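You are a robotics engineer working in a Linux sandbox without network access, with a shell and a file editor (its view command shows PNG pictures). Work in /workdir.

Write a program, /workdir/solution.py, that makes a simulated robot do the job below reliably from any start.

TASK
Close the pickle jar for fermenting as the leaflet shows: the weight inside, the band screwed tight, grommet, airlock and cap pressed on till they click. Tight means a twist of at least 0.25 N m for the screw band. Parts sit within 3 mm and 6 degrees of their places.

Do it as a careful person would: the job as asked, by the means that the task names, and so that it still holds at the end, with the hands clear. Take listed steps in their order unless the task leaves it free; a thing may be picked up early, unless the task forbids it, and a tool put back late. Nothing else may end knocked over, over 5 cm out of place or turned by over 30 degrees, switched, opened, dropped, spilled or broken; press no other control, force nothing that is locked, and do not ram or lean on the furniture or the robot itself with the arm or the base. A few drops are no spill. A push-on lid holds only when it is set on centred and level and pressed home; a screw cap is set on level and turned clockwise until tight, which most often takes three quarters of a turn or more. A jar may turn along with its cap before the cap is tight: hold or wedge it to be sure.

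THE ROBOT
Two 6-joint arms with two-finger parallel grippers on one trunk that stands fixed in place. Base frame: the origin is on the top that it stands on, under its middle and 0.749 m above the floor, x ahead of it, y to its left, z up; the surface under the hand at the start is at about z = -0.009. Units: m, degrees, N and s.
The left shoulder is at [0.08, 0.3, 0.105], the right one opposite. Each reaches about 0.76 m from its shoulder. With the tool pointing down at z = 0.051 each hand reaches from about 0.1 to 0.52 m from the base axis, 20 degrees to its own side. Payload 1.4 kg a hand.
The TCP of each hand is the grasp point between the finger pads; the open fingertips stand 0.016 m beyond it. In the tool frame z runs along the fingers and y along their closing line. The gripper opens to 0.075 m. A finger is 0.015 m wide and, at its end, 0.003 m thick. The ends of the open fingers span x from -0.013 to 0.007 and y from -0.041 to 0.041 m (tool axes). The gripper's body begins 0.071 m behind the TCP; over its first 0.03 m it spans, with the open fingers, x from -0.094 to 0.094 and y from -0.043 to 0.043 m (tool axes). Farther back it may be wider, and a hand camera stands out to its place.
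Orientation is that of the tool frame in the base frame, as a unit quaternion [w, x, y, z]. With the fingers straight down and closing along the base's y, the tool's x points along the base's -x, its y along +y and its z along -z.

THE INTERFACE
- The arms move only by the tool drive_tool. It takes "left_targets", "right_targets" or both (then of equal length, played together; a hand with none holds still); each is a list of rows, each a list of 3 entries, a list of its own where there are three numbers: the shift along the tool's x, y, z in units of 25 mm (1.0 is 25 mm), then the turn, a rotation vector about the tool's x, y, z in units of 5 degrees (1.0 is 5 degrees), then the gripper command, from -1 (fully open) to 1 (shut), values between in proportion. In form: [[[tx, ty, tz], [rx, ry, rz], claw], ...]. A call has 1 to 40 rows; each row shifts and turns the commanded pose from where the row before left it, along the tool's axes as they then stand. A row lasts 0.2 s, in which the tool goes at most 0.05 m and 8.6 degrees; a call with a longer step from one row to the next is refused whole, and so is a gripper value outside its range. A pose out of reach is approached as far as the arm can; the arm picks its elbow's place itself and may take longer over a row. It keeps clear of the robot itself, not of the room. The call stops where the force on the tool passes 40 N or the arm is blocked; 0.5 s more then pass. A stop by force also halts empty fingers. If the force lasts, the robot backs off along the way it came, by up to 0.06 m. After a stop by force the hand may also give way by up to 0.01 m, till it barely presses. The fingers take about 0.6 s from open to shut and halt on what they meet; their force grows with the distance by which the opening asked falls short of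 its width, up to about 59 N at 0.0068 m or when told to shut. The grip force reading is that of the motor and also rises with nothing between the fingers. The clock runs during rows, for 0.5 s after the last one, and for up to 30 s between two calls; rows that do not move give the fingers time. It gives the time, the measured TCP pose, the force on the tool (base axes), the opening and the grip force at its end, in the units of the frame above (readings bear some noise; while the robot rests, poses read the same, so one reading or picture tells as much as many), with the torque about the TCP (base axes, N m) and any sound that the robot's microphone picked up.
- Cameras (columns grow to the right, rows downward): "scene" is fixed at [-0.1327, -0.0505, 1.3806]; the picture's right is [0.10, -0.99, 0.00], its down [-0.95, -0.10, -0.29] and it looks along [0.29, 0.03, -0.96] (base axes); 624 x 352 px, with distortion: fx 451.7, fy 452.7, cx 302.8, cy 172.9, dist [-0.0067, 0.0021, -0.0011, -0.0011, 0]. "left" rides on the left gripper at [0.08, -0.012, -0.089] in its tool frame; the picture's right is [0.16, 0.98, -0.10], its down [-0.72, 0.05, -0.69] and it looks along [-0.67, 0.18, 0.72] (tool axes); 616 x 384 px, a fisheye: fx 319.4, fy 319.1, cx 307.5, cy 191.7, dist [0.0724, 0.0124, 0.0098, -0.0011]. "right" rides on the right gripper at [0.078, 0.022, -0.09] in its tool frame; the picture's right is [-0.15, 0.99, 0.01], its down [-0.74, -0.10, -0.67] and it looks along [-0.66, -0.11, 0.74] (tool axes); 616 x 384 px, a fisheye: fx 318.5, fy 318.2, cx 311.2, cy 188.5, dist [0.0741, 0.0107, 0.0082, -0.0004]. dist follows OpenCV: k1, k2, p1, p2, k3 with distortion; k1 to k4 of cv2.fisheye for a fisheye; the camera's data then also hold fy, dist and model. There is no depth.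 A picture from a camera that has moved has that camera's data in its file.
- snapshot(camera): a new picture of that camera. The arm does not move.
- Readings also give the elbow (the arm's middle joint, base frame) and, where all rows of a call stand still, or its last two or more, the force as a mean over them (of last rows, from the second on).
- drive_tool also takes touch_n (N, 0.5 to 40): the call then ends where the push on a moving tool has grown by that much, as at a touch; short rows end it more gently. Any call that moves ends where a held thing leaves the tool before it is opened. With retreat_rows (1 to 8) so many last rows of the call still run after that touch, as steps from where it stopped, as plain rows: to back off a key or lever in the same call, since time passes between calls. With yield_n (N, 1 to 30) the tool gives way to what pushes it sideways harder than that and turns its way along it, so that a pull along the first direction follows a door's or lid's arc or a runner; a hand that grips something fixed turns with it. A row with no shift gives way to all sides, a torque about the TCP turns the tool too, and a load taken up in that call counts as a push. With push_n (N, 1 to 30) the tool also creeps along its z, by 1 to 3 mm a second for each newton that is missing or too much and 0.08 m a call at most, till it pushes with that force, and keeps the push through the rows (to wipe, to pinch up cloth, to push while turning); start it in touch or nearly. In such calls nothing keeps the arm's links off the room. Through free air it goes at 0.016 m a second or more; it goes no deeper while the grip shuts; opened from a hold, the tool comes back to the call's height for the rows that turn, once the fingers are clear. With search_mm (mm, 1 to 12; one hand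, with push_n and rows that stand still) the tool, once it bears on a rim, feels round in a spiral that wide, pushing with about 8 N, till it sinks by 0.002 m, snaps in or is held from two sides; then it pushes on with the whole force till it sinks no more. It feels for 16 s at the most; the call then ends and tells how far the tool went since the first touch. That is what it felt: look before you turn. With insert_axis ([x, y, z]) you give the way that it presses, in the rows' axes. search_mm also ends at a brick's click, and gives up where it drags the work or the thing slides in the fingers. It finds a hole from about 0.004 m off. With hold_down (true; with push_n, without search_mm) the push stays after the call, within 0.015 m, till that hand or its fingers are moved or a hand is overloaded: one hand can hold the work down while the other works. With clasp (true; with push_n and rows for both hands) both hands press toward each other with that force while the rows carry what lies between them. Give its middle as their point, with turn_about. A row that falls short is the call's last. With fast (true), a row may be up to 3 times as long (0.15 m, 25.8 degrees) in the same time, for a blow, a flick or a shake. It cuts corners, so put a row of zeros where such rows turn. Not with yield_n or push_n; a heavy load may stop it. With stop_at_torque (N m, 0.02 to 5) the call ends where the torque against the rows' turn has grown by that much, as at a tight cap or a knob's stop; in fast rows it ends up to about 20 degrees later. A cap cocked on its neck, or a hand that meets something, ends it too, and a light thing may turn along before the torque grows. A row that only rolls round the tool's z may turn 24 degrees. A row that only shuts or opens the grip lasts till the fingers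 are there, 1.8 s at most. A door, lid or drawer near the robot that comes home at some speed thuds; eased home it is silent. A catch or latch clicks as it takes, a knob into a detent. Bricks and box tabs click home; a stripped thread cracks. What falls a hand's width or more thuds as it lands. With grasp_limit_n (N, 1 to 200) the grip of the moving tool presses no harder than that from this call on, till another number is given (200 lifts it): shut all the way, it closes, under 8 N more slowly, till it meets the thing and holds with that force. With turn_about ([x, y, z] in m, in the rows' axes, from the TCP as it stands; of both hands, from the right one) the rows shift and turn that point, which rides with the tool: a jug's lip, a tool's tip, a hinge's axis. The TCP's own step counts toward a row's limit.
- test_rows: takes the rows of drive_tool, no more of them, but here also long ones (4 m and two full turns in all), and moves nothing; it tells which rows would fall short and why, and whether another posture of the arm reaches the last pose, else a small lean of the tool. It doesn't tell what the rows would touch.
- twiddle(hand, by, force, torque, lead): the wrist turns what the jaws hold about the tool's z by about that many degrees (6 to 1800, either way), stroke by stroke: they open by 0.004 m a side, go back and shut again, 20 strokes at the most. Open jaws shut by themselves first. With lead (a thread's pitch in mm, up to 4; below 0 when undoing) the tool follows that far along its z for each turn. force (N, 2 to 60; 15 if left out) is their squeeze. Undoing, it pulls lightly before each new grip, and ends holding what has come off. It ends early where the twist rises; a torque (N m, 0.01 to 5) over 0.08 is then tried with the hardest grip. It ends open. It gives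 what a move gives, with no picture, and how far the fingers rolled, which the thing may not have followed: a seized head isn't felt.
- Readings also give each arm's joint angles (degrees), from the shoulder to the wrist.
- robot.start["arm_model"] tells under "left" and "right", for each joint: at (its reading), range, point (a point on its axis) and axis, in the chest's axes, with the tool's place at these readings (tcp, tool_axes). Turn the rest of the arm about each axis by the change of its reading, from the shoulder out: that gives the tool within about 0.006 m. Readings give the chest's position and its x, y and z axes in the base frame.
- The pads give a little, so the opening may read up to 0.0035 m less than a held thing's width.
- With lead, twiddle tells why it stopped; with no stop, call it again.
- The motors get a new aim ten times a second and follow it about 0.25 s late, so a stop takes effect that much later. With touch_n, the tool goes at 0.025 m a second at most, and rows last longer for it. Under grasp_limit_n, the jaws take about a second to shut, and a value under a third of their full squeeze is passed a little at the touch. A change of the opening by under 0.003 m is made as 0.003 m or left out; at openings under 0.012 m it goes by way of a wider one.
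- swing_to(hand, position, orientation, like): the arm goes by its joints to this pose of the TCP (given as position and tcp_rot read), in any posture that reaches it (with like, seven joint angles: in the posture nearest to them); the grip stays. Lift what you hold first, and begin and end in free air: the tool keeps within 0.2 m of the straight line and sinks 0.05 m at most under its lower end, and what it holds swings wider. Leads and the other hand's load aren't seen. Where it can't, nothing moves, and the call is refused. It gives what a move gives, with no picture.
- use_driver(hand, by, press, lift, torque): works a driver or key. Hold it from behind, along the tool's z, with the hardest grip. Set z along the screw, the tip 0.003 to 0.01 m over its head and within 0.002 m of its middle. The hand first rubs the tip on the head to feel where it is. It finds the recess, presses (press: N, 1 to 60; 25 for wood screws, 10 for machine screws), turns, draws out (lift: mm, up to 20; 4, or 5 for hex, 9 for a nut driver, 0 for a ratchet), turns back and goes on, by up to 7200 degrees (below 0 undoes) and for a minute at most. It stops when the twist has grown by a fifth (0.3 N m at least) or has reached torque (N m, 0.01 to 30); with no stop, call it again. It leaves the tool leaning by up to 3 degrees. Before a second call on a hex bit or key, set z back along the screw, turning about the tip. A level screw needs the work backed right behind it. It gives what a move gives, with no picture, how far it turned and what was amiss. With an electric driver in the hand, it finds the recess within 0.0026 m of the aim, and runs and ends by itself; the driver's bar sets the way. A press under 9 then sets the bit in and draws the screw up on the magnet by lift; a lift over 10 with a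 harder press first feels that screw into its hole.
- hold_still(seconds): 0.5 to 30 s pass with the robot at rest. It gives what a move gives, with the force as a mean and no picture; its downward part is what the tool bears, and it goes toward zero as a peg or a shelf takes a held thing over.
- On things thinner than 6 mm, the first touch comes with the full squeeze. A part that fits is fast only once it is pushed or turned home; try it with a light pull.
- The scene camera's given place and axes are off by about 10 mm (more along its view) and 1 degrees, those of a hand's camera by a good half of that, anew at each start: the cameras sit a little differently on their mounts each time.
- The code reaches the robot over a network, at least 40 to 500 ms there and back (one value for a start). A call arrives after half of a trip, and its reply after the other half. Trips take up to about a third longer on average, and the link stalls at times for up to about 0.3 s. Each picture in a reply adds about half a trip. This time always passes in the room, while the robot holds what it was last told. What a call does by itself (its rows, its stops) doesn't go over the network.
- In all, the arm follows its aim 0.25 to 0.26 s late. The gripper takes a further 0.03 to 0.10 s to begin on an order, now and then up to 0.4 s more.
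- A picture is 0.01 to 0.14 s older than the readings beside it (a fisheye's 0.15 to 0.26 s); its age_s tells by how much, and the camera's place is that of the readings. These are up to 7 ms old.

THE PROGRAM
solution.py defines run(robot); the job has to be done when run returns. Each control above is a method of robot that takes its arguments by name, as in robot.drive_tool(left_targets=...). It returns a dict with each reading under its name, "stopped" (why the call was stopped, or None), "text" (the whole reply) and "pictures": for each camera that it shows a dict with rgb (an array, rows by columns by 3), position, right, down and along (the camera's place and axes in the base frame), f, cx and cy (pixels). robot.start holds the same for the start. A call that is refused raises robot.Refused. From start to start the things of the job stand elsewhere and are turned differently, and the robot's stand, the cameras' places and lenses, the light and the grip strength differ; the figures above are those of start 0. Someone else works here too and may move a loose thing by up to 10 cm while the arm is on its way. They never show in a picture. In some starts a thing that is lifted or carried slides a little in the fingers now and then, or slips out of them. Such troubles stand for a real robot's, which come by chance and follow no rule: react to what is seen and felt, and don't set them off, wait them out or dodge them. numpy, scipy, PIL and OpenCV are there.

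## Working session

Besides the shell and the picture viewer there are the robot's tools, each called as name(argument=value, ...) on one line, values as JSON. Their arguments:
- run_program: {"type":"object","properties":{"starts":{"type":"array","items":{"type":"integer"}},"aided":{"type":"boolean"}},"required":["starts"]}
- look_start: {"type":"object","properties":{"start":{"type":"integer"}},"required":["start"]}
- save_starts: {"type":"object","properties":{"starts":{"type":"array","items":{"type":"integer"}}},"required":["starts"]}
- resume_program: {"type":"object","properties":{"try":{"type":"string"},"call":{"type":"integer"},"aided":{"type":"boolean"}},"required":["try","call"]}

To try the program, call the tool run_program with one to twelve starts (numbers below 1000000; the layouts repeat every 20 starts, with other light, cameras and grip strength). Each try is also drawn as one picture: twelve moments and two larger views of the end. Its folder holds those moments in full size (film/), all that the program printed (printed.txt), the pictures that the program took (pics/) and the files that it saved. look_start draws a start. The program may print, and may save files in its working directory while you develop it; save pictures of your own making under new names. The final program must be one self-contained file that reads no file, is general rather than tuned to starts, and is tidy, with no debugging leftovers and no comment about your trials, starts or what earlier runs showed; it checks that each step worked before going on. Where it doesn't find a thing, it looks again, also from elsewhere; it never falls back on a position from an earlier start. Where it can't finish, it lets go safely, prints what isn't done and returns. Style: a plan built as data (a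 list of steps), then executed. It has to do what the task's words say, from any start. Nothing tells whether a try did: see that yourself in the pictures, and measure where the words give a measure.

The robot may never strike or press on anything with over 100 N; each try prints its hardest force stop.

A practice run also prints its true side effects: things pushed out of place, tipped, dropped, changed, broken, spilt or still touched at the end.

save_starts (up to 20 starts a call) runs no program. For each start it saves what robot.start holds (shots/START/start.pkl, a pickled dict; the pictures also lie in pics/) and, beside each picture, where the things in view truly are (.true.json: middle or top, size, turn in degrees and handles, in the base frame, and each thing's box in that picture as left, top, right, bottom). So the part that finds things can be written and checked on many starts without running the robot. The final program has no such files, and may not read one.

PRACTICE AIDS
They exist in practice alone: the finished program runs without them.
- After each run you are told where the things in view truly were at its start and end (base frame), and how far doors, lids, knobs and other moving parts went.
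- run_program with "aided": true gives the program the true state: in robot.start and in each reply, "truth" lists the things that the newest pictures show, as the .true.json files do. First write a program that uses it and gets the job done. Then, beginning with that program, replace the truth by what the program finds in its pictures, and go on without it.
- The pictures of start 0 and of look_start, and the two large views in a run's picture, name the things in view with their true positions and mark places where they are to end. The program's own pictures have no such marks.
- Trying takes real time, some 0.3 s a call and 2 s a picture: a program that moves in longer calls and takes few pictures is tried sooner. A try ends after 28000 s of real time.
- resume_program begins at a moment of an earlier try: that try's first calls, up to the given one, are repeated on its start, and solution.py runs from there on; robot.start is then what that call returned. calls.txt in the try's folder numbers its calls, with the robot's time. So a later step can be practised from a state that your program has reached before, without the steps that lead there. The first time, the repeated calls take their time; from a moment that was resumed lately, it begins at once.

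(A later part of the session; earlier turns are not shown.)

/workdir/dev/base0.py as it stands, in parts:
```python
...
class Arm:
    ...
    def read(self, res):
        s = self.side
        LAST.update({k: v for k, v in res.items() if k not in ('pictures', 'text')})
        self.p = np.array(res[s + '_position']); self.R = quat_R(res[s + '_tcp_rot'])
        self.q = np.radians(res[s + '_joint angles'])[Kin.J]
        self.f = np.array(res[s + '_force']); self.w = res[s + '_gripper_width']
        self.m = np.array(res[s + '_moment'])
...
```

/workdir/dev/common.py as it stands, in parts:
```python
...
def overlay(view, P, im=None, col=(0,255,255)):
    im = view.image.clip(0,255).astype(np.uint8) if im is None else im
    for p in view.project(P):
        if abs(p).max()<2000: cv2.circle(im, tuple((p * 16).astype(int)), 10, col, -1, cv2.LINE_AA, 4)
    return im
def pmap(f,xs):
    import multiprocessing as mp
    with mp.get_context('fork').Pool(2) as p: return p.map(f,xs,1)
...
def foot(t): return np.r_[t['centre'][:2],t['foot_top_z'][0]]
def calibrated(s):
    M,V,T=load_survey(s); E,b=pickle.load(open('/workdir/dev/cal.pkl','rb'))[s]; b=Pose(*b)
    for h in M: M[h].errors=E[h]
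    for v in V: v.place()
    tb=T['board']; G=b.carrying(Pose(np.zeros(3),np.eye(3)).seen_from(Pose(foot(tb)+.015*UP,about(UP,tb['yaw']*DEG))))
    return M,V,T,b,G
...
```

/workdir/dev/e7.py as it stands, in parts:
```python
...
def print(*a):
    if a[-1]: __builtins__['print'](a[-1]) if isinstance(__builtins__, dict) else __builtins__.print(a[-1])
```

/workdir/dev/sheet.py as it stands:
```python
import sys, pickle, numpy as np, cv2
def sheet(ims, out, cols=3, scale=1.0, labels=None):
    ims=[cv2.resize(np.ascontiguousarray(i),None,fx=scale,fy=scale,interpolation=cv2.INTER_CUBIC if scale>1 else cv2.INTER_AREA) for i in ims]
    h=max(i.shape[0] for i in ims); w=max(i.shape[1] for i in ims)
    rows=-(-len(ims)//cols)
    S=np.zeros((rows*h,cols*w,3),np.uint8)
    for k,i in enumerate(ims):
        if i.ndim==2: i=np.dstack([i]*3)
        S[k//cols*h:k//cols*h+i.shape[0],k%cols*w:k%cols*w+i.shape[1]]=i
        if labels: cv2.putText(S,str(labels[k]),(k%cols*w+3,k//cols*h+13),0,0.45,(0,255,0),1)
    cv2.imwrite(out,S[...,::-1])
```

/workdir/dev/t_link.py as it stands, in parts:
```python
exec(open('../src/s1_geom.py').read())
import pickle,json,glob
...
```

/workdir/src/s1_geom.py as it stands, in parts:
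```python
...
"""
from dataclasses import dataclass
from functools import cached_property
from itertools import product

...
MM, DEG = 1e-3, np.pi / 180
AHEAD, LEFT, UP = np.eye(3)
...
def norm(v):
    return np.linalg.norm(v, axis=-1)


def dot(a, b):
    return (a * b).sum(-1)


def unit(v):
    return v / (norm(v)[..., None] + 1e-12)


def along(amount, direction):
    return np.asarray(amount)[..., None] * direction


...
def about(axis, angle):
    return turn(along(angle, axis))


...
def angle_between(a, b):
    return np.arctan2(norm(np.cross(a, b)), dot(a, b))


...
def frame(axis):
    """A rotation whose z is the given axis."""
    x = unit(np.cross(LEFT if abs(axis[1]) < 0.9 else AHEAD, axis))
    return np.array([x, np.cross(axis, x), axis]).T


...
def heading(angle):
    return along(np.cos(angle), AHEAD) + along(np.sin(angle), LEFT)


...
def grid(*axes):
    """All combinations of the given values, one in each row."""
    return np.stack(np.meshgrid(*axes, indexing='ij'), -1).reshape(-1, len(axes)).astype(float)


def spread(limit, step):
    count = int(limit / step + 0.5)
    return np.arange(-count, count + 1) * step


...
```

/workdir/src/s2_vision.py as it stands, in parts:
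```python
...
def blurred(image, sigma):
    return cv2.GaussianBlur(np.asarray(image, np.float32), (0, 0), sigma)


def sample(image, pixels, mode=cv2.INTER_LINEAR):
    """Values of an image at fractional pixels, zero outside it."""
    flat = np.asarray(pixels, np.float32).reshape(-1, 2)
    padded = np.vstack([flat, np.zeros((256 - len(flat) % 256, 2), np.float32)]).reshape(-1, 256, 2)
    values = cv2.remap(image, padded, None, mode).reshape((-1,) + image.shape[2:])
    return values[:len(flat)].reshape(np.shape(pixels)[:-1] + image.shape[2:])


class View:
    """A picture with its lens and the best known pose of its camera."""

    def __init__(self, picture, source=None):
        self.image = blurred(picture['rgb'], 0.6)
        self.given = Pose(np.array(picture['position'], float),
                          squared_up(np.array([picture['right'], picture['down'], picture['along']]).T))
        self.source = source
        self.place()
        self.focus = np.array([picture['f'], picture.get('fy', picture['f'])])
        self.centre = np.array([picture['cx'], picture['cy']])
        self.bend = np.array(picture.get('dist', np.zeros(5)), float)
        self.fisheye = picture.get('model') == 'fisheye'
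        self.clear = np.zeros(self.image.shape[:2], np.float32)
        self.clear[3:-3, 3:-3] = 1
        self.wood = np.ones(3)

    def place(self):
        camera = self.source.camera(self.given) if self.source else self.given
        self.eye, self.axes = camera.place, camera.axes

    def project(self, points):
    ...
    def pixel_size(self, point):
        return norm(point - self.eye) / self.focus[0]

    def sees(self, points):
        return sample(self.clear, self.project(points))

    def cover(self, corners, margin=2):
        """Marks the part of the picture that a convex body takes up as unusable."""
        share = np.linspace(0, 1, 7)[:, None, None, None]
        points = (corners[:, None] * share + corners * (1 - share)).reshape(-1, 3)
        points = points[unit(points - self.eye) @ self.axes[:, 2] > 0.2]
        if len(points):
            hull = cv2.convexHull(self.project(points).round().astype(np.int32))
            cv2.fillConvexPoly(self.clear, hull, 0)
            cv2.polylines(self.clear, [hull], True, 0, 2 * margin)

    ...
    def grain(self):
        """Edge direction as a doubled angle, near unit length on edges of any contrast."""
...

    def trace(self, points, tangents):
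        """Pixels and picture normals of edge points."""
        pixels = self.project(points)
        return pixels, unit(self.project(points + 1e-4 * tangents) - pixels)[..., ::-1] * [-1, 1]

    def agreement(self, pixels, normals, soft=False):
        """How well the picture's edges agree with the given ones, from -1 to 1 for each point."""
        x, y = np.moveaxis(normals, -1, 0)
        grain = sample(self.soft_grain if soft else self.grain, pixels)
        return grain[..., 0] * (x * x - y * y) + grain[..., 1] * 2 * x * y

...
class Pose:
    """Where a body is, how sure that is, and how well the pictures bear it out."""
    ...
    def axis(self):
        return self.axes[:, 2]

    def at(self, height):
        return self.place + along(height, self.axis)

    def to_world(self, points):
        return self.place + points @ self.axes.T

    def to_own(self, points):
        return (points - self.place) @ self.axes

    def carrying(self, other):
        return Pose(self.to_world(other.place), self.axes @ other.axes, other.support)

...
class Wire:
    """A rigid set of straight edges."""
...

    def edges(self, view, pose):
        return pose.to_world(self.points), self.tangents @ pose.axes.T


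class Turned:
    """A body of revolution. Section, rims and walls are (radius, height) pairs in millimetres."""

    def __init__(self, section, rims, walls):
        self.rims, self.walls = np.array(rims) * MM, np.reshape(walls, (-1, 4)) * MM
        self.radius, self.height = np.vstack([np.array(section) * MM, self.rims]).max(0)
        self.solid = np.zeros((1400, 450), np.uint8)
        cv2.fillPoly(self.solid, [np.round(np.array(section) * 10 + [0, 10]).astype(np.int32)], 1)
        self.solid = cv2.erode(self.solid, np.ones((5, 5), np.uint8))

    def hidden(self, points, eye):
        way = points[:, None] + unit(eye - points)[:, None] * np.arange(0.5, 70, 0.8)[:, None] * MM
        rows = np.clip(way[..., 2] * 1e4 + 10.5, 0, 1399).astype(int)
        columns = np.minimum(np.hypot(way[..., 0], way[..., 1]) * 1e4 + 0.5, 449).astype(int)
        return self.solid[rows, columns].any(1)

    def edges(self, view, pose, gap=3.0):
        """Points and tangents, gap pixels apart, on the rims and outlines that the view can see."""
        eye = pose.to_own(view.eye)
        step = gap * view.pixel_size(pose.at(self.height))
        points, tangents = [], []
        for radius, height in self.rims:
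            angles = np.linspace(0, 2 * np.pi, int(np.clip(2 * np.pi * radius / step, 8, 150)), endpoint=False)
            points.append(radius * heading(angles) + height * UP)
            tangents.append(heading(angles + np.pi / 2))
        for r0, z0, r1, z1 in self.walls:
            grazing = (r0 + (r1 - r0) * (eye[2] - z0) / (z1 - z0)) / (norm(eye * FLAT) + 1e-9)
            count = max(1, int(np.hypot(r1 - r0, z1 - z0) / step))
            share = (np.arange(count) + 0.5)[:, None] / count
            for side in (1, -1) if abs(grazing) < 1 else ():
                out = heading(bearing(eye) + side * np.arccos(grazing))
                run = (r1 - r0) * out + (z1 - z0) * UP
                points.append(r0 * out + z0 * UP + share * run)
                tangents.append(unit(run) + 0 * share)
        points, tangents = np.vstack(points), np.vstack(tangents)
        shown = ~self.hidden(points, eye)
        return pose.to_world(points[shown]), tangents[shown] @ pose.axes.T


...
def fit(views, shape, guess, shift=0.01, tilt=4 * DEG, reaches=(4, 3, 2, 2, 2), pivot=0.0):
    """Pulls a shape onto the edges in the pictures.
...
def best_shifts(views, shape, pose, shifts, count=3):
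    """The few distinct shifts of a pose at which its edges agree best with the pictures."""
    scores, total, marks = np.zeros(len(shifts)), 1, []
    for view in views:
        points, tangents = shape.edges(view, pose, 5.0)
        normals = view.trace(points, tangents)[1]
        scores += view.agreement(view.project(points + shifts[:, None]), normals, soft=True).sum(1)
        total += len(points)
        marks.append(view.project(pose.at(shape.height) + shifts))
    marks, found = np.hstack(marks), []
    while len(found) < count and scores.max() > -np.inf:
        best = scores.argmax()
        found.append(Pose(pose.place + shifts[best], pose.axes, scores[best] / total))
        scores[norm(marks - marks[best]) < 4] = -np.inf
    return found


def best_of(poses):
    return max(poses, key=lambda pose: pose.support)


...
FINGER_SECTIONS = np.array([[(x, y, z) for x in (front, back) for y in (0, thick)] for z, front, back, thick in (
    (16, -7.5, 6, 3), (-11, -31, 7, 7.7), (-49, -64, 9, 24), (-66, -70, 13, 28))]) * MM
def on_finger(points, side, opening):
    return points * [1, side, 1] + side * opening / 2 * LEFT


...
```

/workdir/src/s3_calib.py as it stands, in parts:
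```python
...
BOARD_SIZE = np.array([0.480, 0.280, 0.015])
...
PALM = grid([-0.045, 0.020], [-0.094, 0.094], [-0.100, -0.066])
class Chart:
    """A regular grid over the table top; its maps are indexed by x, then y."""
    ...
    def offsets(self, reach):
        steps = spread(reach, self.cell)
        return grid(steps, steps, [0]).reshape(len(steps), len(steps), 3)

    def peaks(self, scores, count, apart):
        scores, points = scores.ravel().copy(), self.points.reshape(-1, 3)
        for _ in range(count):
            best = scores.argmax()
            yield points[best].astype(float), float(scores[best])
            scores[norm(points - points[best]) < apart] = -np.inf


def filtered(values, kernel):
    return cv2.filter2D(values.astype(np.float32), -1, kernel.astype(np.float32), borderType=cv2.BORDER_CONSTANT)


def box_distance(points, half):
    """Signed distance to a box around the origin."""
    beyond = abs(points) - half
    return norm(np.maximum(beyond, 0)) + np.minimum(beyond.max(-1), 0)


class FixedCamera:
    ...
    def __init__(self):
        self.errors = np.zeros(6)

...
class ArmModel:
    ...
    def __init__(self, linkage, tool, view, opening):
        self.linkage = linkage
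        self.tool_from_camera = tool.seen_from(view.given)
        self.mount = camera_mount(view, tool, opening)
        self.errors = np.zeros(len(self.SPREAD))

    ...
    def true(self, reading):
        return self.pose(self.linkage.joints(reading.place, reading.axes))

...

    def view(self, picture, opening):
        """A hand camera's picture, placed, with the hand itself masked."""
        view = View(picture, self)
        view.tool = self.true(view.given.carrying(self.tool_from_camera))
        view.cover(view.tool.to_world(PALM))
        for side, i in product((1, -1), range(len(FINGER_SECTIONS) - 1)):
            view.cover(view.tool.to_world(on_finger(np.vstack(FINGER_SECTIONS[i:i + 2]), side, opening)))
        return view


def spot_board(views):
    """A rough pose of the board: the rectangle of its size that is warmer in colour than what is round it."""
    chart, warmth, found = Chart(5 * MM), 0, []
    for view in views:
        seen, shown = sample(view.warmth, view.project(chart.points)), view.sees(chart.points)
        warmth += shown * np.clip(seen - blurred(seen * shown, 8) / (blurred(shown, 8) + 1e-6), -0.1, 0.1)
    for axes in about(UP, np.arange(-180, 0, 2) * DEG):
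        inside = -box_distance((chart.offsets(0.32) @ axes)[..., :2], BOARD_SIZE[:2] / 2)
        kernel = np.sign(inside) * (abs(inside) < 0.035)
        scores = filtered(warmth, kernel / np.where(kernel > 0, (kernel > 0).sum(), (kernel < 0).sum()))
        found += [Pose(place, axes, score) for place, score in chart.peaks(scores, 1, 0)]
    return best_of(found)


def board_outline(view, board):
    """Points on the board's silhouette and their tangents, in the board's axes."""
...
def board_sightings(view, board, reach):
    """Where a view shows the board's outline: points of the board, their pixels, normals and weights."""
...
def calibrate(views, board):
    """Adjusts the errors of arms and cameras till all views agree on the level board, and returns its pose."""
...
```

View /workdir/v/a.png

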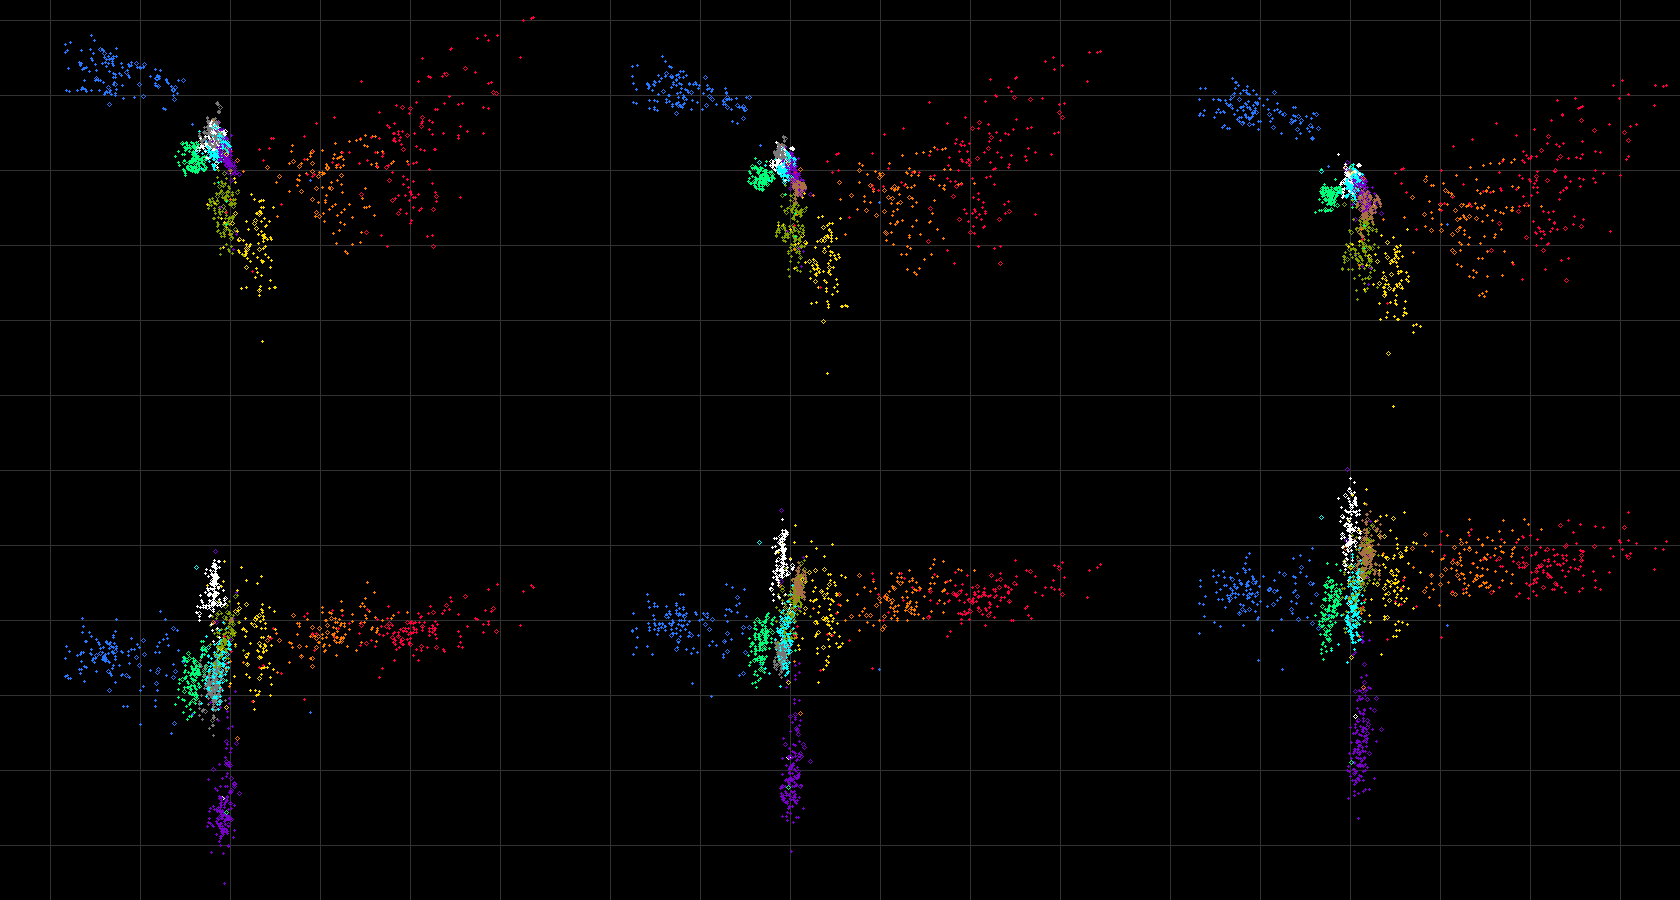

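```bash
cd /workdir && python - <<'E'
s=open('src/s1_geom.py').read()
s=s.replace('''from dataclasses import dataclass
from functools import cached_property
''','''from copy import copy
from dataclasses import dataclass
''')
open('src/s1_geom.py','w').write(s)
s=open('src/s2_vision.py').read()
a=s.index('    def cover('); b=s.index('    def trace(')
s=s[:a]+'''    def without(self, *bodies):
        """This view with what convex bodies take up of it masked; each body is given by its corners."""
        view = copy(self)
        view.clear = self.clear.copy()
        share = np.linspace(0, 1, 7)[:, None, None, None]
        for corners in bodies:
            points = (corners[:, None] * share + corners * (1 - share)).reshape(-1, 3)
            points = points[unit(points - self.eye) @ self.axes[:, 2] > 0.2]
            if len(points):
                hull = cv2.convexHull(self.project(points).round().astype(np.int32))
                cv2.fillConvexPoly(view.clear, hull, 0)
                cv2.polylines(view.clear, [hull], True, 0, 4)
        return view

    def likeness(self, points, colour):
        """How well the picture at these points lies within a range of colours, from 0 to 1."""
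        tones = sample(self.tones, self.project(points))
        low, high = np.array(colour).T
        return np.clip(0.5 + np.minimum(tones - low, high - tones) / [0.05, 0.08, 0.15], 0, 1).prod(-1)

'''+s[b:]
s=s.replace('''        self.wood = np.ones(3)
''','''        red, green, blue = levels = np.moveaxis(np.log(blurred(self.image, 0.6) + 8), -1, 0)
        self.tones = np.dstack([red - green, blue - green, levels.max(0)])
        self.warmth = blurred(red - blue, 1.0)
        self.grain = grain_of(self.image)
        self.soft_grain = blurred(self.grain, 1.5)
''')
s=s.replace("tones = sample(self.tones, self.project(points))","tones = sample(self.tones, self.project(points)) - self.source.cast")
s=s.replace('''class View:
''','''def grain_of(image):
    """Edge direction as a doubled angle, near unit length on edges of any contrast."""
    smooth = blurred(image, 0.55)
    gx = cv2.Sobel(smooth, cv2.CV_32F, 1, 0, scale=1 / 8)
    gy = cv2.Sobel(smooth, cv2.CV_32F, 0, 1, scale=1 / 8)
    energy = dot(gx, gx) + dot(gy, gy)
    level = cv2.dilate(energy, np.ones((3, 3))) + 4 * np.median(energy) + 2
    return np.dstack([dot(gx, gx) - dot(gy, gy), 2 * dot(gx, gy)]) / level[..., None]


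class View:
''')
s=s.replace("return grain[..., 0] * (x * x - y * y) + grain[..., 1] * 2 * x * y","return (grain[..., 0] * (x * x - y * y) + grain[..., 1] * 2 * x * y) * sample(self.clear, pixels)")
a=s.index('class Turned:'); b=s.index('    def hidden(')
s=s[:a]+'''class Turned:
    """A body of revolution. Its sections, rims and walls are made of (radius, height) pairs."""

    def __init__(self, sections, rims, walls):
        self.sections, self.rims, self.walls = sections, rims, walls
        corners = np.vstack([*sections, rims, *walls])
        self.radius, self.height = corners.max(0)
        self.middle = (corners[:, 1].min() + self.height) / 2
        self.solid = np.zeros((2000, 450), np.uint8)
        for section in sections:
            cv2.fillPoly(self.solid, [np.round(section * 1e4 + [0, 10]).astype(np.int32)], 1)
        self.solid = cv2.erode(self.solid, np.ones((5, 5), np.uint8))
        outer = corners[cv2.convexHull(np.vstack([corners, corners * [-1, 1]]).astype(np.float32),
                                       returnPoints=False).ravel() % len(corners)]
        self.hull = np.vstack([radius * heading(np.arange(16) * np.pi / 8) + height * UP
                               for radius, height in np.unique(outer, axis=0)])
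        inner = np.argwhere(self.solid)
        heights, radii = (inner[np.linspace(0, len(inner) - 1, 60).astype(int)] - [10, 0]).T * 1e-4
        self.core = along(radii, heading(np.arange(60) * 2.4)) + along(heights, UP)

    @classmethod
    def from_millimetres(cls, section, rims, walls):
        return cls([np.array(section) * MM], np.array(rims) * MM, np.reshape(walls, (-1, 2, 2)) * MM)

    @classmethod
    def stacked(cls, layers):
        """One body from (shape, height of its foot) pairs."""
        return cls([section + [0, foot] for shape, foot in layers for section in shape.sections],
                   np.vstack([shape.rims + [0, foot] for shape, foot in layers]),
                   np.vstack([shape.walls + [0, foot] for shape, foot in layers]))

'''+s[b:]
s=s.replace('0, 1399)','0, 1999)').replace('for r0, z0, r1, z1 in self.walls','for (r0, z0), (r1, z1) in self.walls')
open('src/s2_vision.py','w').write(s)
s=open('src/s3_calib.py').read()
a=s.index('    def view(self, picture'); b=s.index('def spot_board')
s=s[:a]+'''    def view(self, picture, opening):
        """A hand camera's picture, placed, with the hand itself masked."""
        view = View(picture, self)
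        return view.without(*hand_bodies(self.true(view.given.carrying(self.tool_from_camera)), opening))


def hand_bodies(tool, opening):
    """The corners of the convex pieces that a gripper is made of."""
    pieces = [on_finger(np.vstack(pair), side, opening)
              for side in (1, -1) for pair in zip(FINGER_SECTIONS, FINGER_SECTIONS[1:])]
    return [tool.to_world(corners) for corners in [PALM] + pieces]


'''+s[b:]
s=s.replace("self.errors = np.zeros(6)","self.errors, self.cast = np.zeros(6), np.zeros(3)").replace("self.errors = np.zeros(len(self.SPREAD))","self.errors, self.cast = np.zeros(len(self.SPREAD)), np.zeros(3)")
s+='''

def balance_colours(views, board):
    """Takes the tone midway between board and table as each camera's neutral."""
    spots = grid(spread(0.30, 0.01), spread(0.19, 0.01), [0])
    beyond = box_distance(spots[:, :2], BOARD_SIZE[:2] / 2)
    patches = [board.to_world(spots[beyond < -0.01]), board.to_world(spots[beyond > 0.015] - BOARD_SIZE * UP)]
    for source in {view.source for view in views}:
        tones = [np.vstack([sample(view.tones, view.project(patch[view.sees(patch) > 0.9]))
                            for view in views if view.source is source]) for patch in patches]
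        source.cast = np.mean([np.median(tone, 0) for tone in tones if len(tone)], 0)
'''
open('src/s3_calib.py','w').write(s)
E
cat > src/s4_world.py <<'E'

# ---------------------------------------------------------------- the things of the job

@dataclass(frozen=True)
class Grip:
    """How a part is held. tip is the fingertips' height over its foot, offset their distance from its axis."""
    tip: float
    width: float
    opening: float
    force: float
    offset: float = 0.0


@dataclass(eq=False)
class Part:
    """A part: colour is its range of redness, blueness and lightness; it can lie at the inclinations rests."""
    name: str
    shape: Turned
    colour: list
    rests: tuple
    grip: Grip
    seat: float = 0.0


JAR = Part('jar', Turned.from_millimetres(
    [(0, 0), (39, 0), (39, 80), (22, 98), (0, 98)], [(22.5, 98), (42.2, 80), (42, 0)],
    [(27.2, 106, 27.2, 124), (42, 8, 42.3, 80), (39, 80, 22.5, 98), (42.2, 80, 26, 104), (39.1, 8, 39.1, 80)]),
    [(-0.15, 0.12), (-0.9, -0.24), (-0.9, 0.4)], (0,), Grip(0.108, 0.054, 0.075, 200))
WEIGHT = Part('glass weight', Turned.from_millimetres(
    [(0, 0), (21.3, 0), (21.3, 10), (7, 10), (7, 23), (0, 23)], [(21.3, 10), (21.1, 0.4), (6.9, 23.2), (7, 10.5)],
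    [(21.4, 0, 21.4, 10), (7, 10, 7, 23)]),
    [(-0.32, -0.11), (-0.2, 0.06), (-0.6, 0.4)], (0, 138), Grip(0.014, 0.014, 0.034, 30), seat=0.098)
RING = Part('sealing ring', Turned.from_millimetres(
    [(20.1, 0), (23, 0), (23, 5), (27.1, 5), (27.1, 8), (20.1, 8)],
    [(27.1, 8), (20.1, 8), (27.1, 5), (20.1, 0), (23, 0)], [(27.1, 5, 27.1, 8)]),
    [(0.25, 1.3), (-0.9, 0.4), (-0.7, 0.7)], (0, 180), Grip(0.0025, 0.007, 0.024, 20, 0.0236), seat=0.119)
LID = Part('vented lid', Turned.from_millimetres(
    [(6.9, 6), (16.5, 6), (16.5, 0), (19.2, 0), (19.2, 6), (27.1, 6), (27.1, 9), (6.9, 9)],
    [(27.1, 9), (6.9, 9), (27.1, 6), (6.9, 6), (19.2, 0)], [(27.1, 6, 27.1, 9)]),
    [(-0.15, 0.07), (-0.03, 0.25), (0.05, 1.2)], (0, 180), Grip(0.004, 0.053, 0.074, 25), seat=0.121)
BAND = Part('screw band', Turned.from_millimetres(
    [(28, 0), (30.7, 0), (30.4, 20), (22.1, 20), (22.1, 17.5), (28, 17.5)],
    [(30.3, 20), (22.1, 20), (22.1, 17.5), (30.7, 0), (28, 0)], [(30.8, 0, 30.8, 20)]),
    [(0.05, 0.45), (-1.5, -0.3), (-0.9, 0.7)], (0, 90, 180), Grip(0.008, 0.061, 0.075, 200), seat=0.112)
GROMMET = Part('grommet', Turned.from_millimetres(
    [(4.5, 0), (6.4, 0), (6.4, 6), (11, 6), (11, 14), (4.5, 14)], [(11, 14), (11, 6.3), (6.4, 0), (4.5, 14), (4.5, 0)],
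    [(11, 6, 11, 14), (6.4, 0, 6.4, 6)]),
    [(-0.2, 0.2), (-0.25, 0.3), (-3.0, -0.6)], (0, 52, 90, 180), Grip(0.008, 0.018, 0.042, 20), seat=0.124)
AIRLOCK = Part('airlock', Turned.from_millimetres(
    [(0, 13.5), (15, 13.5), (15, 58), (0, 58)], [(16, 59), (13, 58.6), (16, 13.3), (4.2, 0)],
    [(16, 13, 16, 59), (4.2, 0, 4.2, 13)]),
    [(-0.11, 0.05), (-0.06, 0.2), (-0.55, 0.3)], (0, 90, 180), Grip(0.040, 0.031, 0.054, 40), seat=0.125)
FLOAT = Part('airlock float', Turned.from_millimetres(
    [(0, 28), (8.5, 28), (8.5, 0), (10.4, 0), (10.4, 30), (0, 30)], [(10.4, 30), (10.3, 0), (8.5, 0)],
    [(10.3, 0, 10.4, 30)]),
    [(-1.5, -0.18), (0.26, 1.2), (-0.8, 0.6)], (0, 90, 180), Grip(0.022, 0.020, 0.042, 15), seat=0.149)
CAP = Part('airlock cap', Turned.from_millimetres(
    [(0, 8), (16.5, 8), (16.5, 0), (19.3, 0), (19.3, 12), (0, 12)], [(19.3, 12), (19.1, 0), (16.5, 0)],
    [(19.2, 0, 19.3, 12)]),
    [(0.22, 2.5), (-0.8, 1.2), (-0.8, 0.7)], (0, 90, 180), Grip(0.004, 0.038, 0.060, 30), seat=0.175)
PARTS = [JAR, BAND, LID, RING, CAP, FLOAT, WEIGHT, GROMMET, AIRLOCK]

LEAFLET_FACE = np.array([(-0.21, 0, 0.004), (0.21, 0, 0.004), (0.21, 0.149, 0.267), (-0.21, 0.149, 0.267)])
LEAFLET_DEPTH = 0.195


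def spot_leaflet(views, table):
    """The pose of the leaflet, which stands on the table at the given height and faces the robot."""
    face = Wire(list(zip(LEAFLET_FACE, np.roll(LEAFLET_FACE, 1, 0))), 0.03)
    places = Chart(0.012, np.array([[0.15, -0.5], [0.75, 0.5]])).points.reshape(-1, 3)
    views = [copy(view) for view in views]
    for view in views:
        view.soft_grain = blurred(view.grain, 0.005 / view.pixel_size(0.5 * AHEAD))
    found = [pose for axes in about(UP, np.arange(-150, -30, 3) * DEG)
             for pose in best_shifts(views, face, Pose(table * UP, axes), places, 2)]
    return best_of(fit(views, face, pose, [0.02, 0.02, MM], [1e-3, 1e-3, 3 * DEG], (8, 5, 3, 2))
                   for pose in sorted(found, key=lambda pose: -pose.support)[:8])


class World:
    """What is known of the table: board, leaflet, where the parts are and which of them are on the jar."""

    def __init__(self, views):
        self.board = calibrate(views, spot_board(views))
        balance_colours(views, self.board)
        self.table = self.board.place[2] - BOARD_SIZE[2]
        self.leaflet = spot_leaflet(views, self.table)
        self.poses, self.fitted = {}, []

    def beyond_board(self, points):
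        return box_distance(self.board.to_own(points)[..., :2], BOARD_SIZE[:2] / 2)

    def ground(self, points):
        return self.table + BOARD_SIZE[2] * (self.beyond_board(points) < 0)

    def shape(self, part):
        """The shape of a part; the jar's includes what has been fitted to it."""
        if part is JAR and self.fitted:
            return Turned.stacked([(each.shape, each.seat) for each in [JAR] + self.fitted])
        return part.shape

    def resting(self, shape, spot, axis):
        """The pose of a shape that is lowered on to the ground with its middle over a spot."""
        pose = Pose(spot - shape.middle * axis, frame(axis))
        hull = pose.to_world(shape.hull)
        hull = np.vstack([hull, (hull + np.roll(hull, 4, 0)) / 2, (hull + np.roll(hull, 6, 0)) / 2])
        return Pose(pose.place + (self.ground(hull) - hull[:, 2]).max() * UP, pose.axes)

    def ways_to_rest(self, part, spot):
        axes = np.vstack([np.cos(slope) * UP + np.sin(slope) * heading(np.arange(0, 360, 15 if rest % 180 else 360) * DEG)
                          for rest, slope in zip(part.rests, np.radians(part.rests))])
        if abs(self.beyond_board(spot)) < part.shape.radius + 5 * MM:
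            out = unit(self.beyond_board(spot + MM * np.eye(3)) - self.beyond_board(spot))
            tipped = about(np.cross(UP, out), np.arange(8, 60, 8) * DEG)
            axes = np.vstack([axes] + [tipped @ axis for axis in axes if abs(axis[2]) > 0.99])
        return [self.resting(part.shape, spot, axis) for axis in axes]

    def likely_spots(self, views, part, count):
        """Places where the views show a patch of a part's colour and size, the likeliest first."""
        chart, shape = Chart(3 * MM), part.shape
        reach = norm(chart.offsets(shape.radius + 0.014))
        inside, outside = reach < shape.radius, (reach > shape.radius + 4 * MM) & (reach < shape.radius + 0.014)
        points = chart.points + along(blurred(self.ground(chart.points), 2) + 0.7 * shape.height, UP)
        colour = edges = weight = 0
        for view in views:
            shown = view.sees(points) * np.minimum(1, MM / view.pixel_size(points))
            colour += shown * view.likeness(points, part.colour)
            edges += shown * norm(sample(view.grain, view.project(points)))
            weight += shown
        colour, edges = colour / (weight + 0.2), edges / (weight + 0.2)
        inside, outside = inside / inside.sum(), outside / outside.sum()
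        scores = filtered(colour, inside - outside) + filtered(colour, inside) * filtered(edges, inside - outside)
        return [spot for spot, _ in chart.peaks(scores, count, shape.radius)]

    def match(self, views, part, guesses, reach):
        """The best fit of a part near any of the guesses; its support counts edges and colour."""
        shape, middle = self.shape(part), guesses[0].at(part.shape.middle)
        views = [view for view in views if view.sees(guesses[0].to_world(shape.core)).mean() > 0.4]
        views = sorted(views, key=lambda view: view.pixel_size(middle))[:4]
        if not views:
            return Pose(guesses[0].place, guesses[0].axes)
        steps = spread(reach, max(reach / 9, 2 * views[0].pixel_size(middle)))
        shifts = grid(steps, steps, [-3 * MM, 0, 3 * MM])
        starts = sorted((best_shifts(views, shape, guess, shifts, 1)[0] for guess in guesses), key=lambda pose: -pose.support)
        found = [fit(views, shape, start, 2 * MM, 3 * DEG, (3, 2, 2), shape.middle) for start in starts[:4]]
        for pose in found:
            core = pose.to_world(part.shape.core)
            shown = np.array([view.sees(core) for view in views])
            pose.support *= (shown * [view.likeness(core, part.colour) for view in views]).sum() / (shown.sum() + 1)
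        return best_of(found)

    def search(self, views, part):
        """The best match of a part anywhere on the table that other things do not hide."""
        others = [pose.to_world(self.shape(other).hull) for other, pose in self.poses.items() if other is not part]
        views = [view.without(*others) for view in views]
        open_views = [view.without(self.leaflet.to_world(LEAFLET_FACE)) for view in views]
        return [self.match(views, part, self.ways_to_rest(part, spot), 0.012)
                       for spot in self.likely_spots(open_views, part, 3)]
E
cat > dev/t_det.py <<'E'
exec(open('common.py').read())
KEY=dict(zip(PARTS,'jar band lid ring cap float weight grommet airlock'.split()))
def one(s):
    global calibrate,spot_board
    M,V,T,b,G=calibrated(s); calibrate=lambda v,x:b; spot_board=lambda v:0; V=V[:11]
    t0=time.time(); W=World(V); t=T['leaflet']; t1=time.time()
    e=norm(G.to_own(W.leaflet.to_world(.096*LEFT))-foot(t))*1e3
    out=f'{s} leaf {e:.0f} {W.leaflet.support:.2f}|'; ims=[]
    for p in PARTS:
        R=W.search(V,p); P=best_of(R); W.poses[p]=P; t=T[KEY[p]]
        e=norm(G.to_own(P.at(p.shape.middle))-t['centre'])*1e3; dt=angle_between(P.axis,UP)/DEG-t['tilt']
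        alt=max([r.support for r in R if norm(r.place-P.place)>.02]+[0])
        out+=f' {KEY[p][:2]} {P.support*100:.0f}/{alt*100:.0f}'+('*' if P is not R[0] else '')+(f' !!{e:.0f}mm{dt:+.0f}d({t["tilt"]})' if e>3 or abs(dt)>4 else '')
    print(out,'%.0f %.0f'%(t1-t0,time.time()-t1),flush=True)
pmap(one,eval(sys.argv[1]))
E
cd dev && time python t_det.py "range(20)"
```

```text
multiprocessing.pool.RemoteTraceback: 
"""
Traceback (most recent call last):
  File "/workdir/dev/t_det.py", line 6, in one
    t0=time.time(); W=World(V); t=T['leaflet']; t1=time.time()
                      ~~~~~^^^
  File "/workdir/src/s4_world.py", line 87, in __init__
    self.leaflet = spot_leaflet(views, self.table)
                   ~~~~~~~~~~~~^^^^^^^^^^^^^^^^^^^
  File "/workdir/src/s4_world.py", line 75, in spot_leaflet
    for pose in best_shifts(views, face, Pose(table * UP, axes), places, 2)]
                ~~~~~~~~~~~^^^^^^^^^^^^^^^^^^^^^^^^^^^^^^^^^^^^^^^^^^^^^^^^
  File "/workdir/src/s2_vision.py", line 265, in best_shifts
    points, tangents = shape.edges(view, pose, 5.0)
                       ~~~~~~~~~~~^^^^^^^^^^^^^^^^^
TypeError: Wire.edges() takes 3 positional arguments but 4 were given
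"""

The above exception was the direct cause of the following exception:

Traceback (most recent call last):
  File "/workdir/dev/t_det.py", line 15, in <module>
    pmap(one,eval(sys.argv[1]))
    ~~~~^^^^^^^^^^^^^^^^^^^^^^^
  File "<string>", line 25, in pmap
TypeError: Wire.edges() takes 3 positional arguments but 4 were given

real	0m10.664s
user	0m18.193s
sys	0m2.265s
```

```bash
cd /workdir && python - <<'E'
s=open('src/s2_vision.py').read()
s=s.replace("points, tangents = shape.edges(view, pose, 5.0)","points, tangents = (values[::2] for values in shape.edges(view, pose))")
s=s.replace("marks.append(view.project(pose.at(shape.height) + shifts))","marks.append(view.project(points.mean(0) + shifts))")
s=s.replace("def edges(self, view, pose, gap=3.0):","def edges(self, view, pose):").replace("Points and tangents, gap pixels apart,","Points and tangents, a few pixels apart,").replace("step = gap * view","step = 3 * view")
open('src/s2_vision.py','w').write(s)
s=open('src/s4_world.py').read()
s=s.replace('''def spot_leaflet(views, table):
    """The pose of the leaflet, which stands on the table at the given height and faces the robot."""''','''def spot_leaflet(views, board):
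    """The pose of the leaflet, which stands on the table and faces the board."""''')
s=s.replace("1, 0))), 0.03)","1, 0))), 0.02)").replace("for axes in about(UP, np.arange(-150, -30, 3) * DEG)","for axes in about(UP, spread(15, 3) * DEG) @ board.axes").replace("Pose(table * UP, axes)","Pose((board.place - BOARD_SIZE) * UP, axes)").replace("spot_leaflet(views, self.table)","spot_leaflet(views, self.board)")
open('src/s4_world.py','w').write(s)
E
cd dev && time python t_det.py "range(20)" 2>&1 | tail -22
```

```text
1 leaf 1 0.69| ja 20/5 ba 49/8 li 74/10 ri 73/17 ca 68/0 fl 52/0* we 40/0* !!4mm+0d(0) gr 54/7 ai 32/10* 2 8
0 leaf 0 0.69| ja 31/4 ba 66/5 li 61/7 ri 69/19* ca 73/0 fl 47/0* we 37/16* !!3mm+1d(0) gr 45/3 ai 29/12* 2 8
2 leaf 1 0.59| ja 24/8 ba 39/10 !!6mm-1d(27) li 39/24 ri 70/17* ca 63/10 fl 41/0* !!3mm+1d(0) we 23/9 gr 45/2* !!3mm+8d(0) ai 34/27 2 8
3 leaf 3 0.70| ja 29/3 ba 64/7 li 62/4 ri 76/11 ca 57/0 !!4mm+3d(0) fl 46/0* we 40/11 !!2mm+5d(0) gr 57/31 ai 30/4* 2 9
4 leaf 468 0.21| ja 17/6 !!4mm+0d(0) ba 40/8 !!5mm+1d(0) li 51/19 !!3mm+1d(0) ri 53/9* !!4mm+1d(0) ca 46/21 !!2mm+5d(0) fl 31/0 we 30/8 !!2mm+137d(0) gr 40/36* !!394mm+52d(0) ai 31/27 2 9
5 leaf 2 0.74| ja 36/5 !!6mm+1d(0) ba 47/11 li 57/4 !!1mm-5d(42) ri 67/15* ca 68/0 fl 34/0 we 42/0* gr 55/5 !!3mm+0d(0) ai 27/14* 2 8
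6 leaf 1 0.56| ja 16/2 !!6mm+1d(0) ba 51/12 li 66/8 ri 65/12* ca 64/0 !!3mm+1d(0) fl 34/0 we 30/6 gr 53/28 ai 30/14 2 8
7 leaf 3 0.60| ja 24/1 !!8mm+1d(0) ba 43/10 li 43/15 ri 50/15 ca 38/0 !!2mm-13d(37) fl 38/0* !!3mm+1d(0) we 26/13 gr 42/26 !!3mm+1d(0) ai 26/23* !!600mm+89d(0) 2 8
8 leaf 378 0.26| ja 19/5 ba 8/5* !!417mm+90d(0) li 11/10* !!588mm+178d(0) ri 67/18* ca 74/5 fl 0/0 !!452mm+91d(0) we 34/0 gr 33/21* !!379mm+90d(0) ai 27/14 2 7
9 leaf 2 0.57| ja 23/6 !!8mm+1d(0) ba 58/9 !!4mm+0d(16) li 34/5 !!6mm+2d(0) ri 44/11* ca 43/0 !!4mm+6d(0) fl 28/0* !!4mm+1d(0) we 20/12* !!570mm+138d(0) gr 29/0* !!4mm+1d(0) ai 10/6 !!506mm+91d(0) 2 9
10 leaf 2 0.71| ja 20/2 ba 58/0 li 60/6 ri 69/10 !!4mm+4d(0) ca 78/0 fl 64/0* we 15/6 !!3mm+5d(24) gr 56/9 ai 42/13 2 7
11 leaf 2 0.58| ja 33/8 !!5mm-4d(12) ba 62/5 li 62/11 ri 31/16 !!14mm+179d(0) ca 57/47 !!3mm+2d(0) fl 49/0* we 30/0 gr 37/30 !!3mm+1d(0) ai 31/13 !!418mm+90d(0) 2 8
12 leaf 2 0.53| ja 15/1 !!4mm+1d(0) ba 43/9 !!4mm-2d(18) li 51/9 !!4mm+1d(0) ri 48/9* !!4mm+9d(0) ca 41/0 fl 29/0* we 27/5 !!5mm+138d(0) gr 40/10 !!5mm+1d(0) ai 34/15 !!509mm+178d(0) 2 8
13 leaf 3 0.70| ja 32/10 ba 59/5 li 72/12 ri 64/19 ca 71/0 fl 50/0 !!4mm+1d(0) we 20/0 gr 62/5 ai 22/14* 2 7
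14 leaf 3 0.48| ja 15/2 !!3mm+0d(0) ba 43/12 li 64/9 !!3mm+1d(0) ri 58/17* !!4mm+1d(0) ca 66/0 !!4mm+1d(0) fl 50/0* !!5mm+1d(0) we 25/8 !!6mm+0d(0) gr 43/2 !!3mm+1d(0) ai 37/17 !!5mm+0d(0) 2 9
15 leaf 2 0.65| ja 26/4 ba 61/0 li 64/13 ri 70/17* ca 74/0 fl 44/0 we 11/3 gr 52/34 ai 16/12 !!650mm+178d(0) 2 8
16 leaf 2 0.54| ja 17/3 !!4mm+1d(0) ba 55/5 li 66/8 ri 65/15* ca 48/0 fl 36/0* !!4mm+2d(0) we 24/0 !!2mm+9d(0) gr 32/26 !!3mm+0d(0) ai 31/8 !!9mm+1d(0) 2 8
17 leaf 3 0.53| ja 22/4 ba 38/5 !!4mm+0d(0) li 40/11 !!3mm+1d(0) ri 55/11* ca 58/0 !!3mm+5d(0) fl 36/0* !!5mm+1d(0) we 39/7 gr 38/25 !!5mm+54d(0) ai 9/8* !!443mm+1d(0) 2 8
18 leaf 1 0.72| ja 25/5 !!4mm+1d(0) ba 70/9 !!3mm+0d(0) li 59/2 ri 58/12* ca 64/0 fl 43/0* we 41/0 gr 54/3 !!3mm+1d(0) ai 28/14 2 9
19 leaf 3 0.73| ja 20/6 ba 53/15 li 54/16 ri 59/13* ca 77/0* fl 49/0* we 50/16 gr 64/26 ai 8/7 !!530mm+91d(0) 2 8
real	1m49.396s
user	3m30.515s
sys	0m3.362s
```

```bash
cd /workdir/dev && cat > t_cal2.py <<'E'
exec(open('common.py').read())
def one(s):
    M,V,T,b,G=calibrated(s); out=[]
    for v in V[1:11]:
        m=v.source; e0=m.errors.copy(); x=np.zeros(6)
        def mis(x,S,tol):
            m.errors=e0.copy(); m.errors[:6]+=x*np.radians([.3,.3,.3,1,1,1]); v.place()
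            r=dot(v.project(b.to_world(S[0]))-S[1],S[2])/tol
            return np.r_[x,.5*np.sign(r)*np.sqrt(np.log1p(r*r))]
        r0=None
        for reach in (8,5,3,2):
            S=board_sightings(v,b,reach); x=least_squares(mis,x,args=(S,.4*reach),method='lm').x; mis(x,S,1)
        r=dot(v.project(b.to_world(S[0]))-S[1],S[2]); k=norm(S[2])>.5
        out.append(np.r_[x*[.3,.3,.3,1,1,1],np.median(abs(r[k])) if k.sum()>5 else 0]); m.errors=e0
    return out
R=np.array(pmap(one,range(20)))
print(np.hstack([R.mean(0),R.std(0)]))
E=pickle.load(open('cal.pkl','rb'))
for h in('left','right'):
    X=np.array([e[0][h] for e in E])/np.r_[[DEG]*8,[MM]*3,[DEG]*3]; print(X.mean(0),'\n',X.std(0))
ims=[]
for s,ks in((9,(8,9)),(14,(3,8)),(12,(3,8))):
    M,V,T,b,G=calibrated(s)
    for k in ks: ims.append(overlay(V[k],b.to_world(board_outline(V[k],b)[0])))
sheet(ims,'/workdir/v/a.png',3,1)
E
python t_cal2.py
```

```text
[[ 0.    0.04  0.05 -0.03 -0.    0.11  0.09  0.07  0.05  0.08  0.16  0.19  0.2   0.03]
 [ 0.01  0.05  0.05 -0.11  0.1   0.15  0.1   0.05  0.08  0.05  0.09  0.09  0.13  0.04]
 [ 0.02  0.07  0.07 -0.06 -0.17 -0.03  0.15  0.09  0.16  0.1   0.25  0.18  0.2   0.07]
 [ 0.02  0.12  0.1  -0.34  0.05  0.01  0.22  0.09  0.09  0.09  0.2   0.15  0.21  0.12]
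 [ 0.02  0.04  0.    0.01 -0.03 -0.02  0.12  0.04  0.07  0.05  0.06  0.05  0.11  0.04]
 [-0.01  0.03  0.03 -0.04 -0.05 -0.07  0.11  0.07  0.05  0.09  0.11  0.17  0.12  0.07]
 [ 0.    0.01  0.02 -0.05 -0.07 -0.12  0.1   0.03  0.06  0.04  0.1   0.09  0.13  0.03]
 [ 0.05 -0.01 -0.    0.07  0.21  0.15  0.17  0.09  0.07  0.04  0.13  0.21  0.18  0.07]
 [-0.03  0.08  0.07 -0.25 -0.05 -0.06  0.21  0.1   0.13  0.07  0.21  0.13  0.2   0.1 ]
 [-0.02  0.04 -0.01  0.03  0.04 -0.01  0.12  0.03  0.09  0.04  0.11  0.07  0.09  0.05]]
[ 0.1  -0.87 -0.05  0.27 -0.02  0.21  0.04 -1.14  0.74  1.94 -0.41  0.15 -0.12  0.08] 
 [0.27 0.38 0.13 2.38 1.09 1.91 0.13 0.35 6.58 1.92 0.77 0.2  0.13 0.2 ]
[-0.14 -0.76 -0.04 -0.49  0.22  0.25 -0.08 -1.05  4.43 -1.95  0.1  -0.01 -0.14 -0.07] 
 [0.22 0.38 0.14 2.35 1.26 1.62 0.18 0.41 5.88 1.91 0.81 0.18 0.19 0.19]
```

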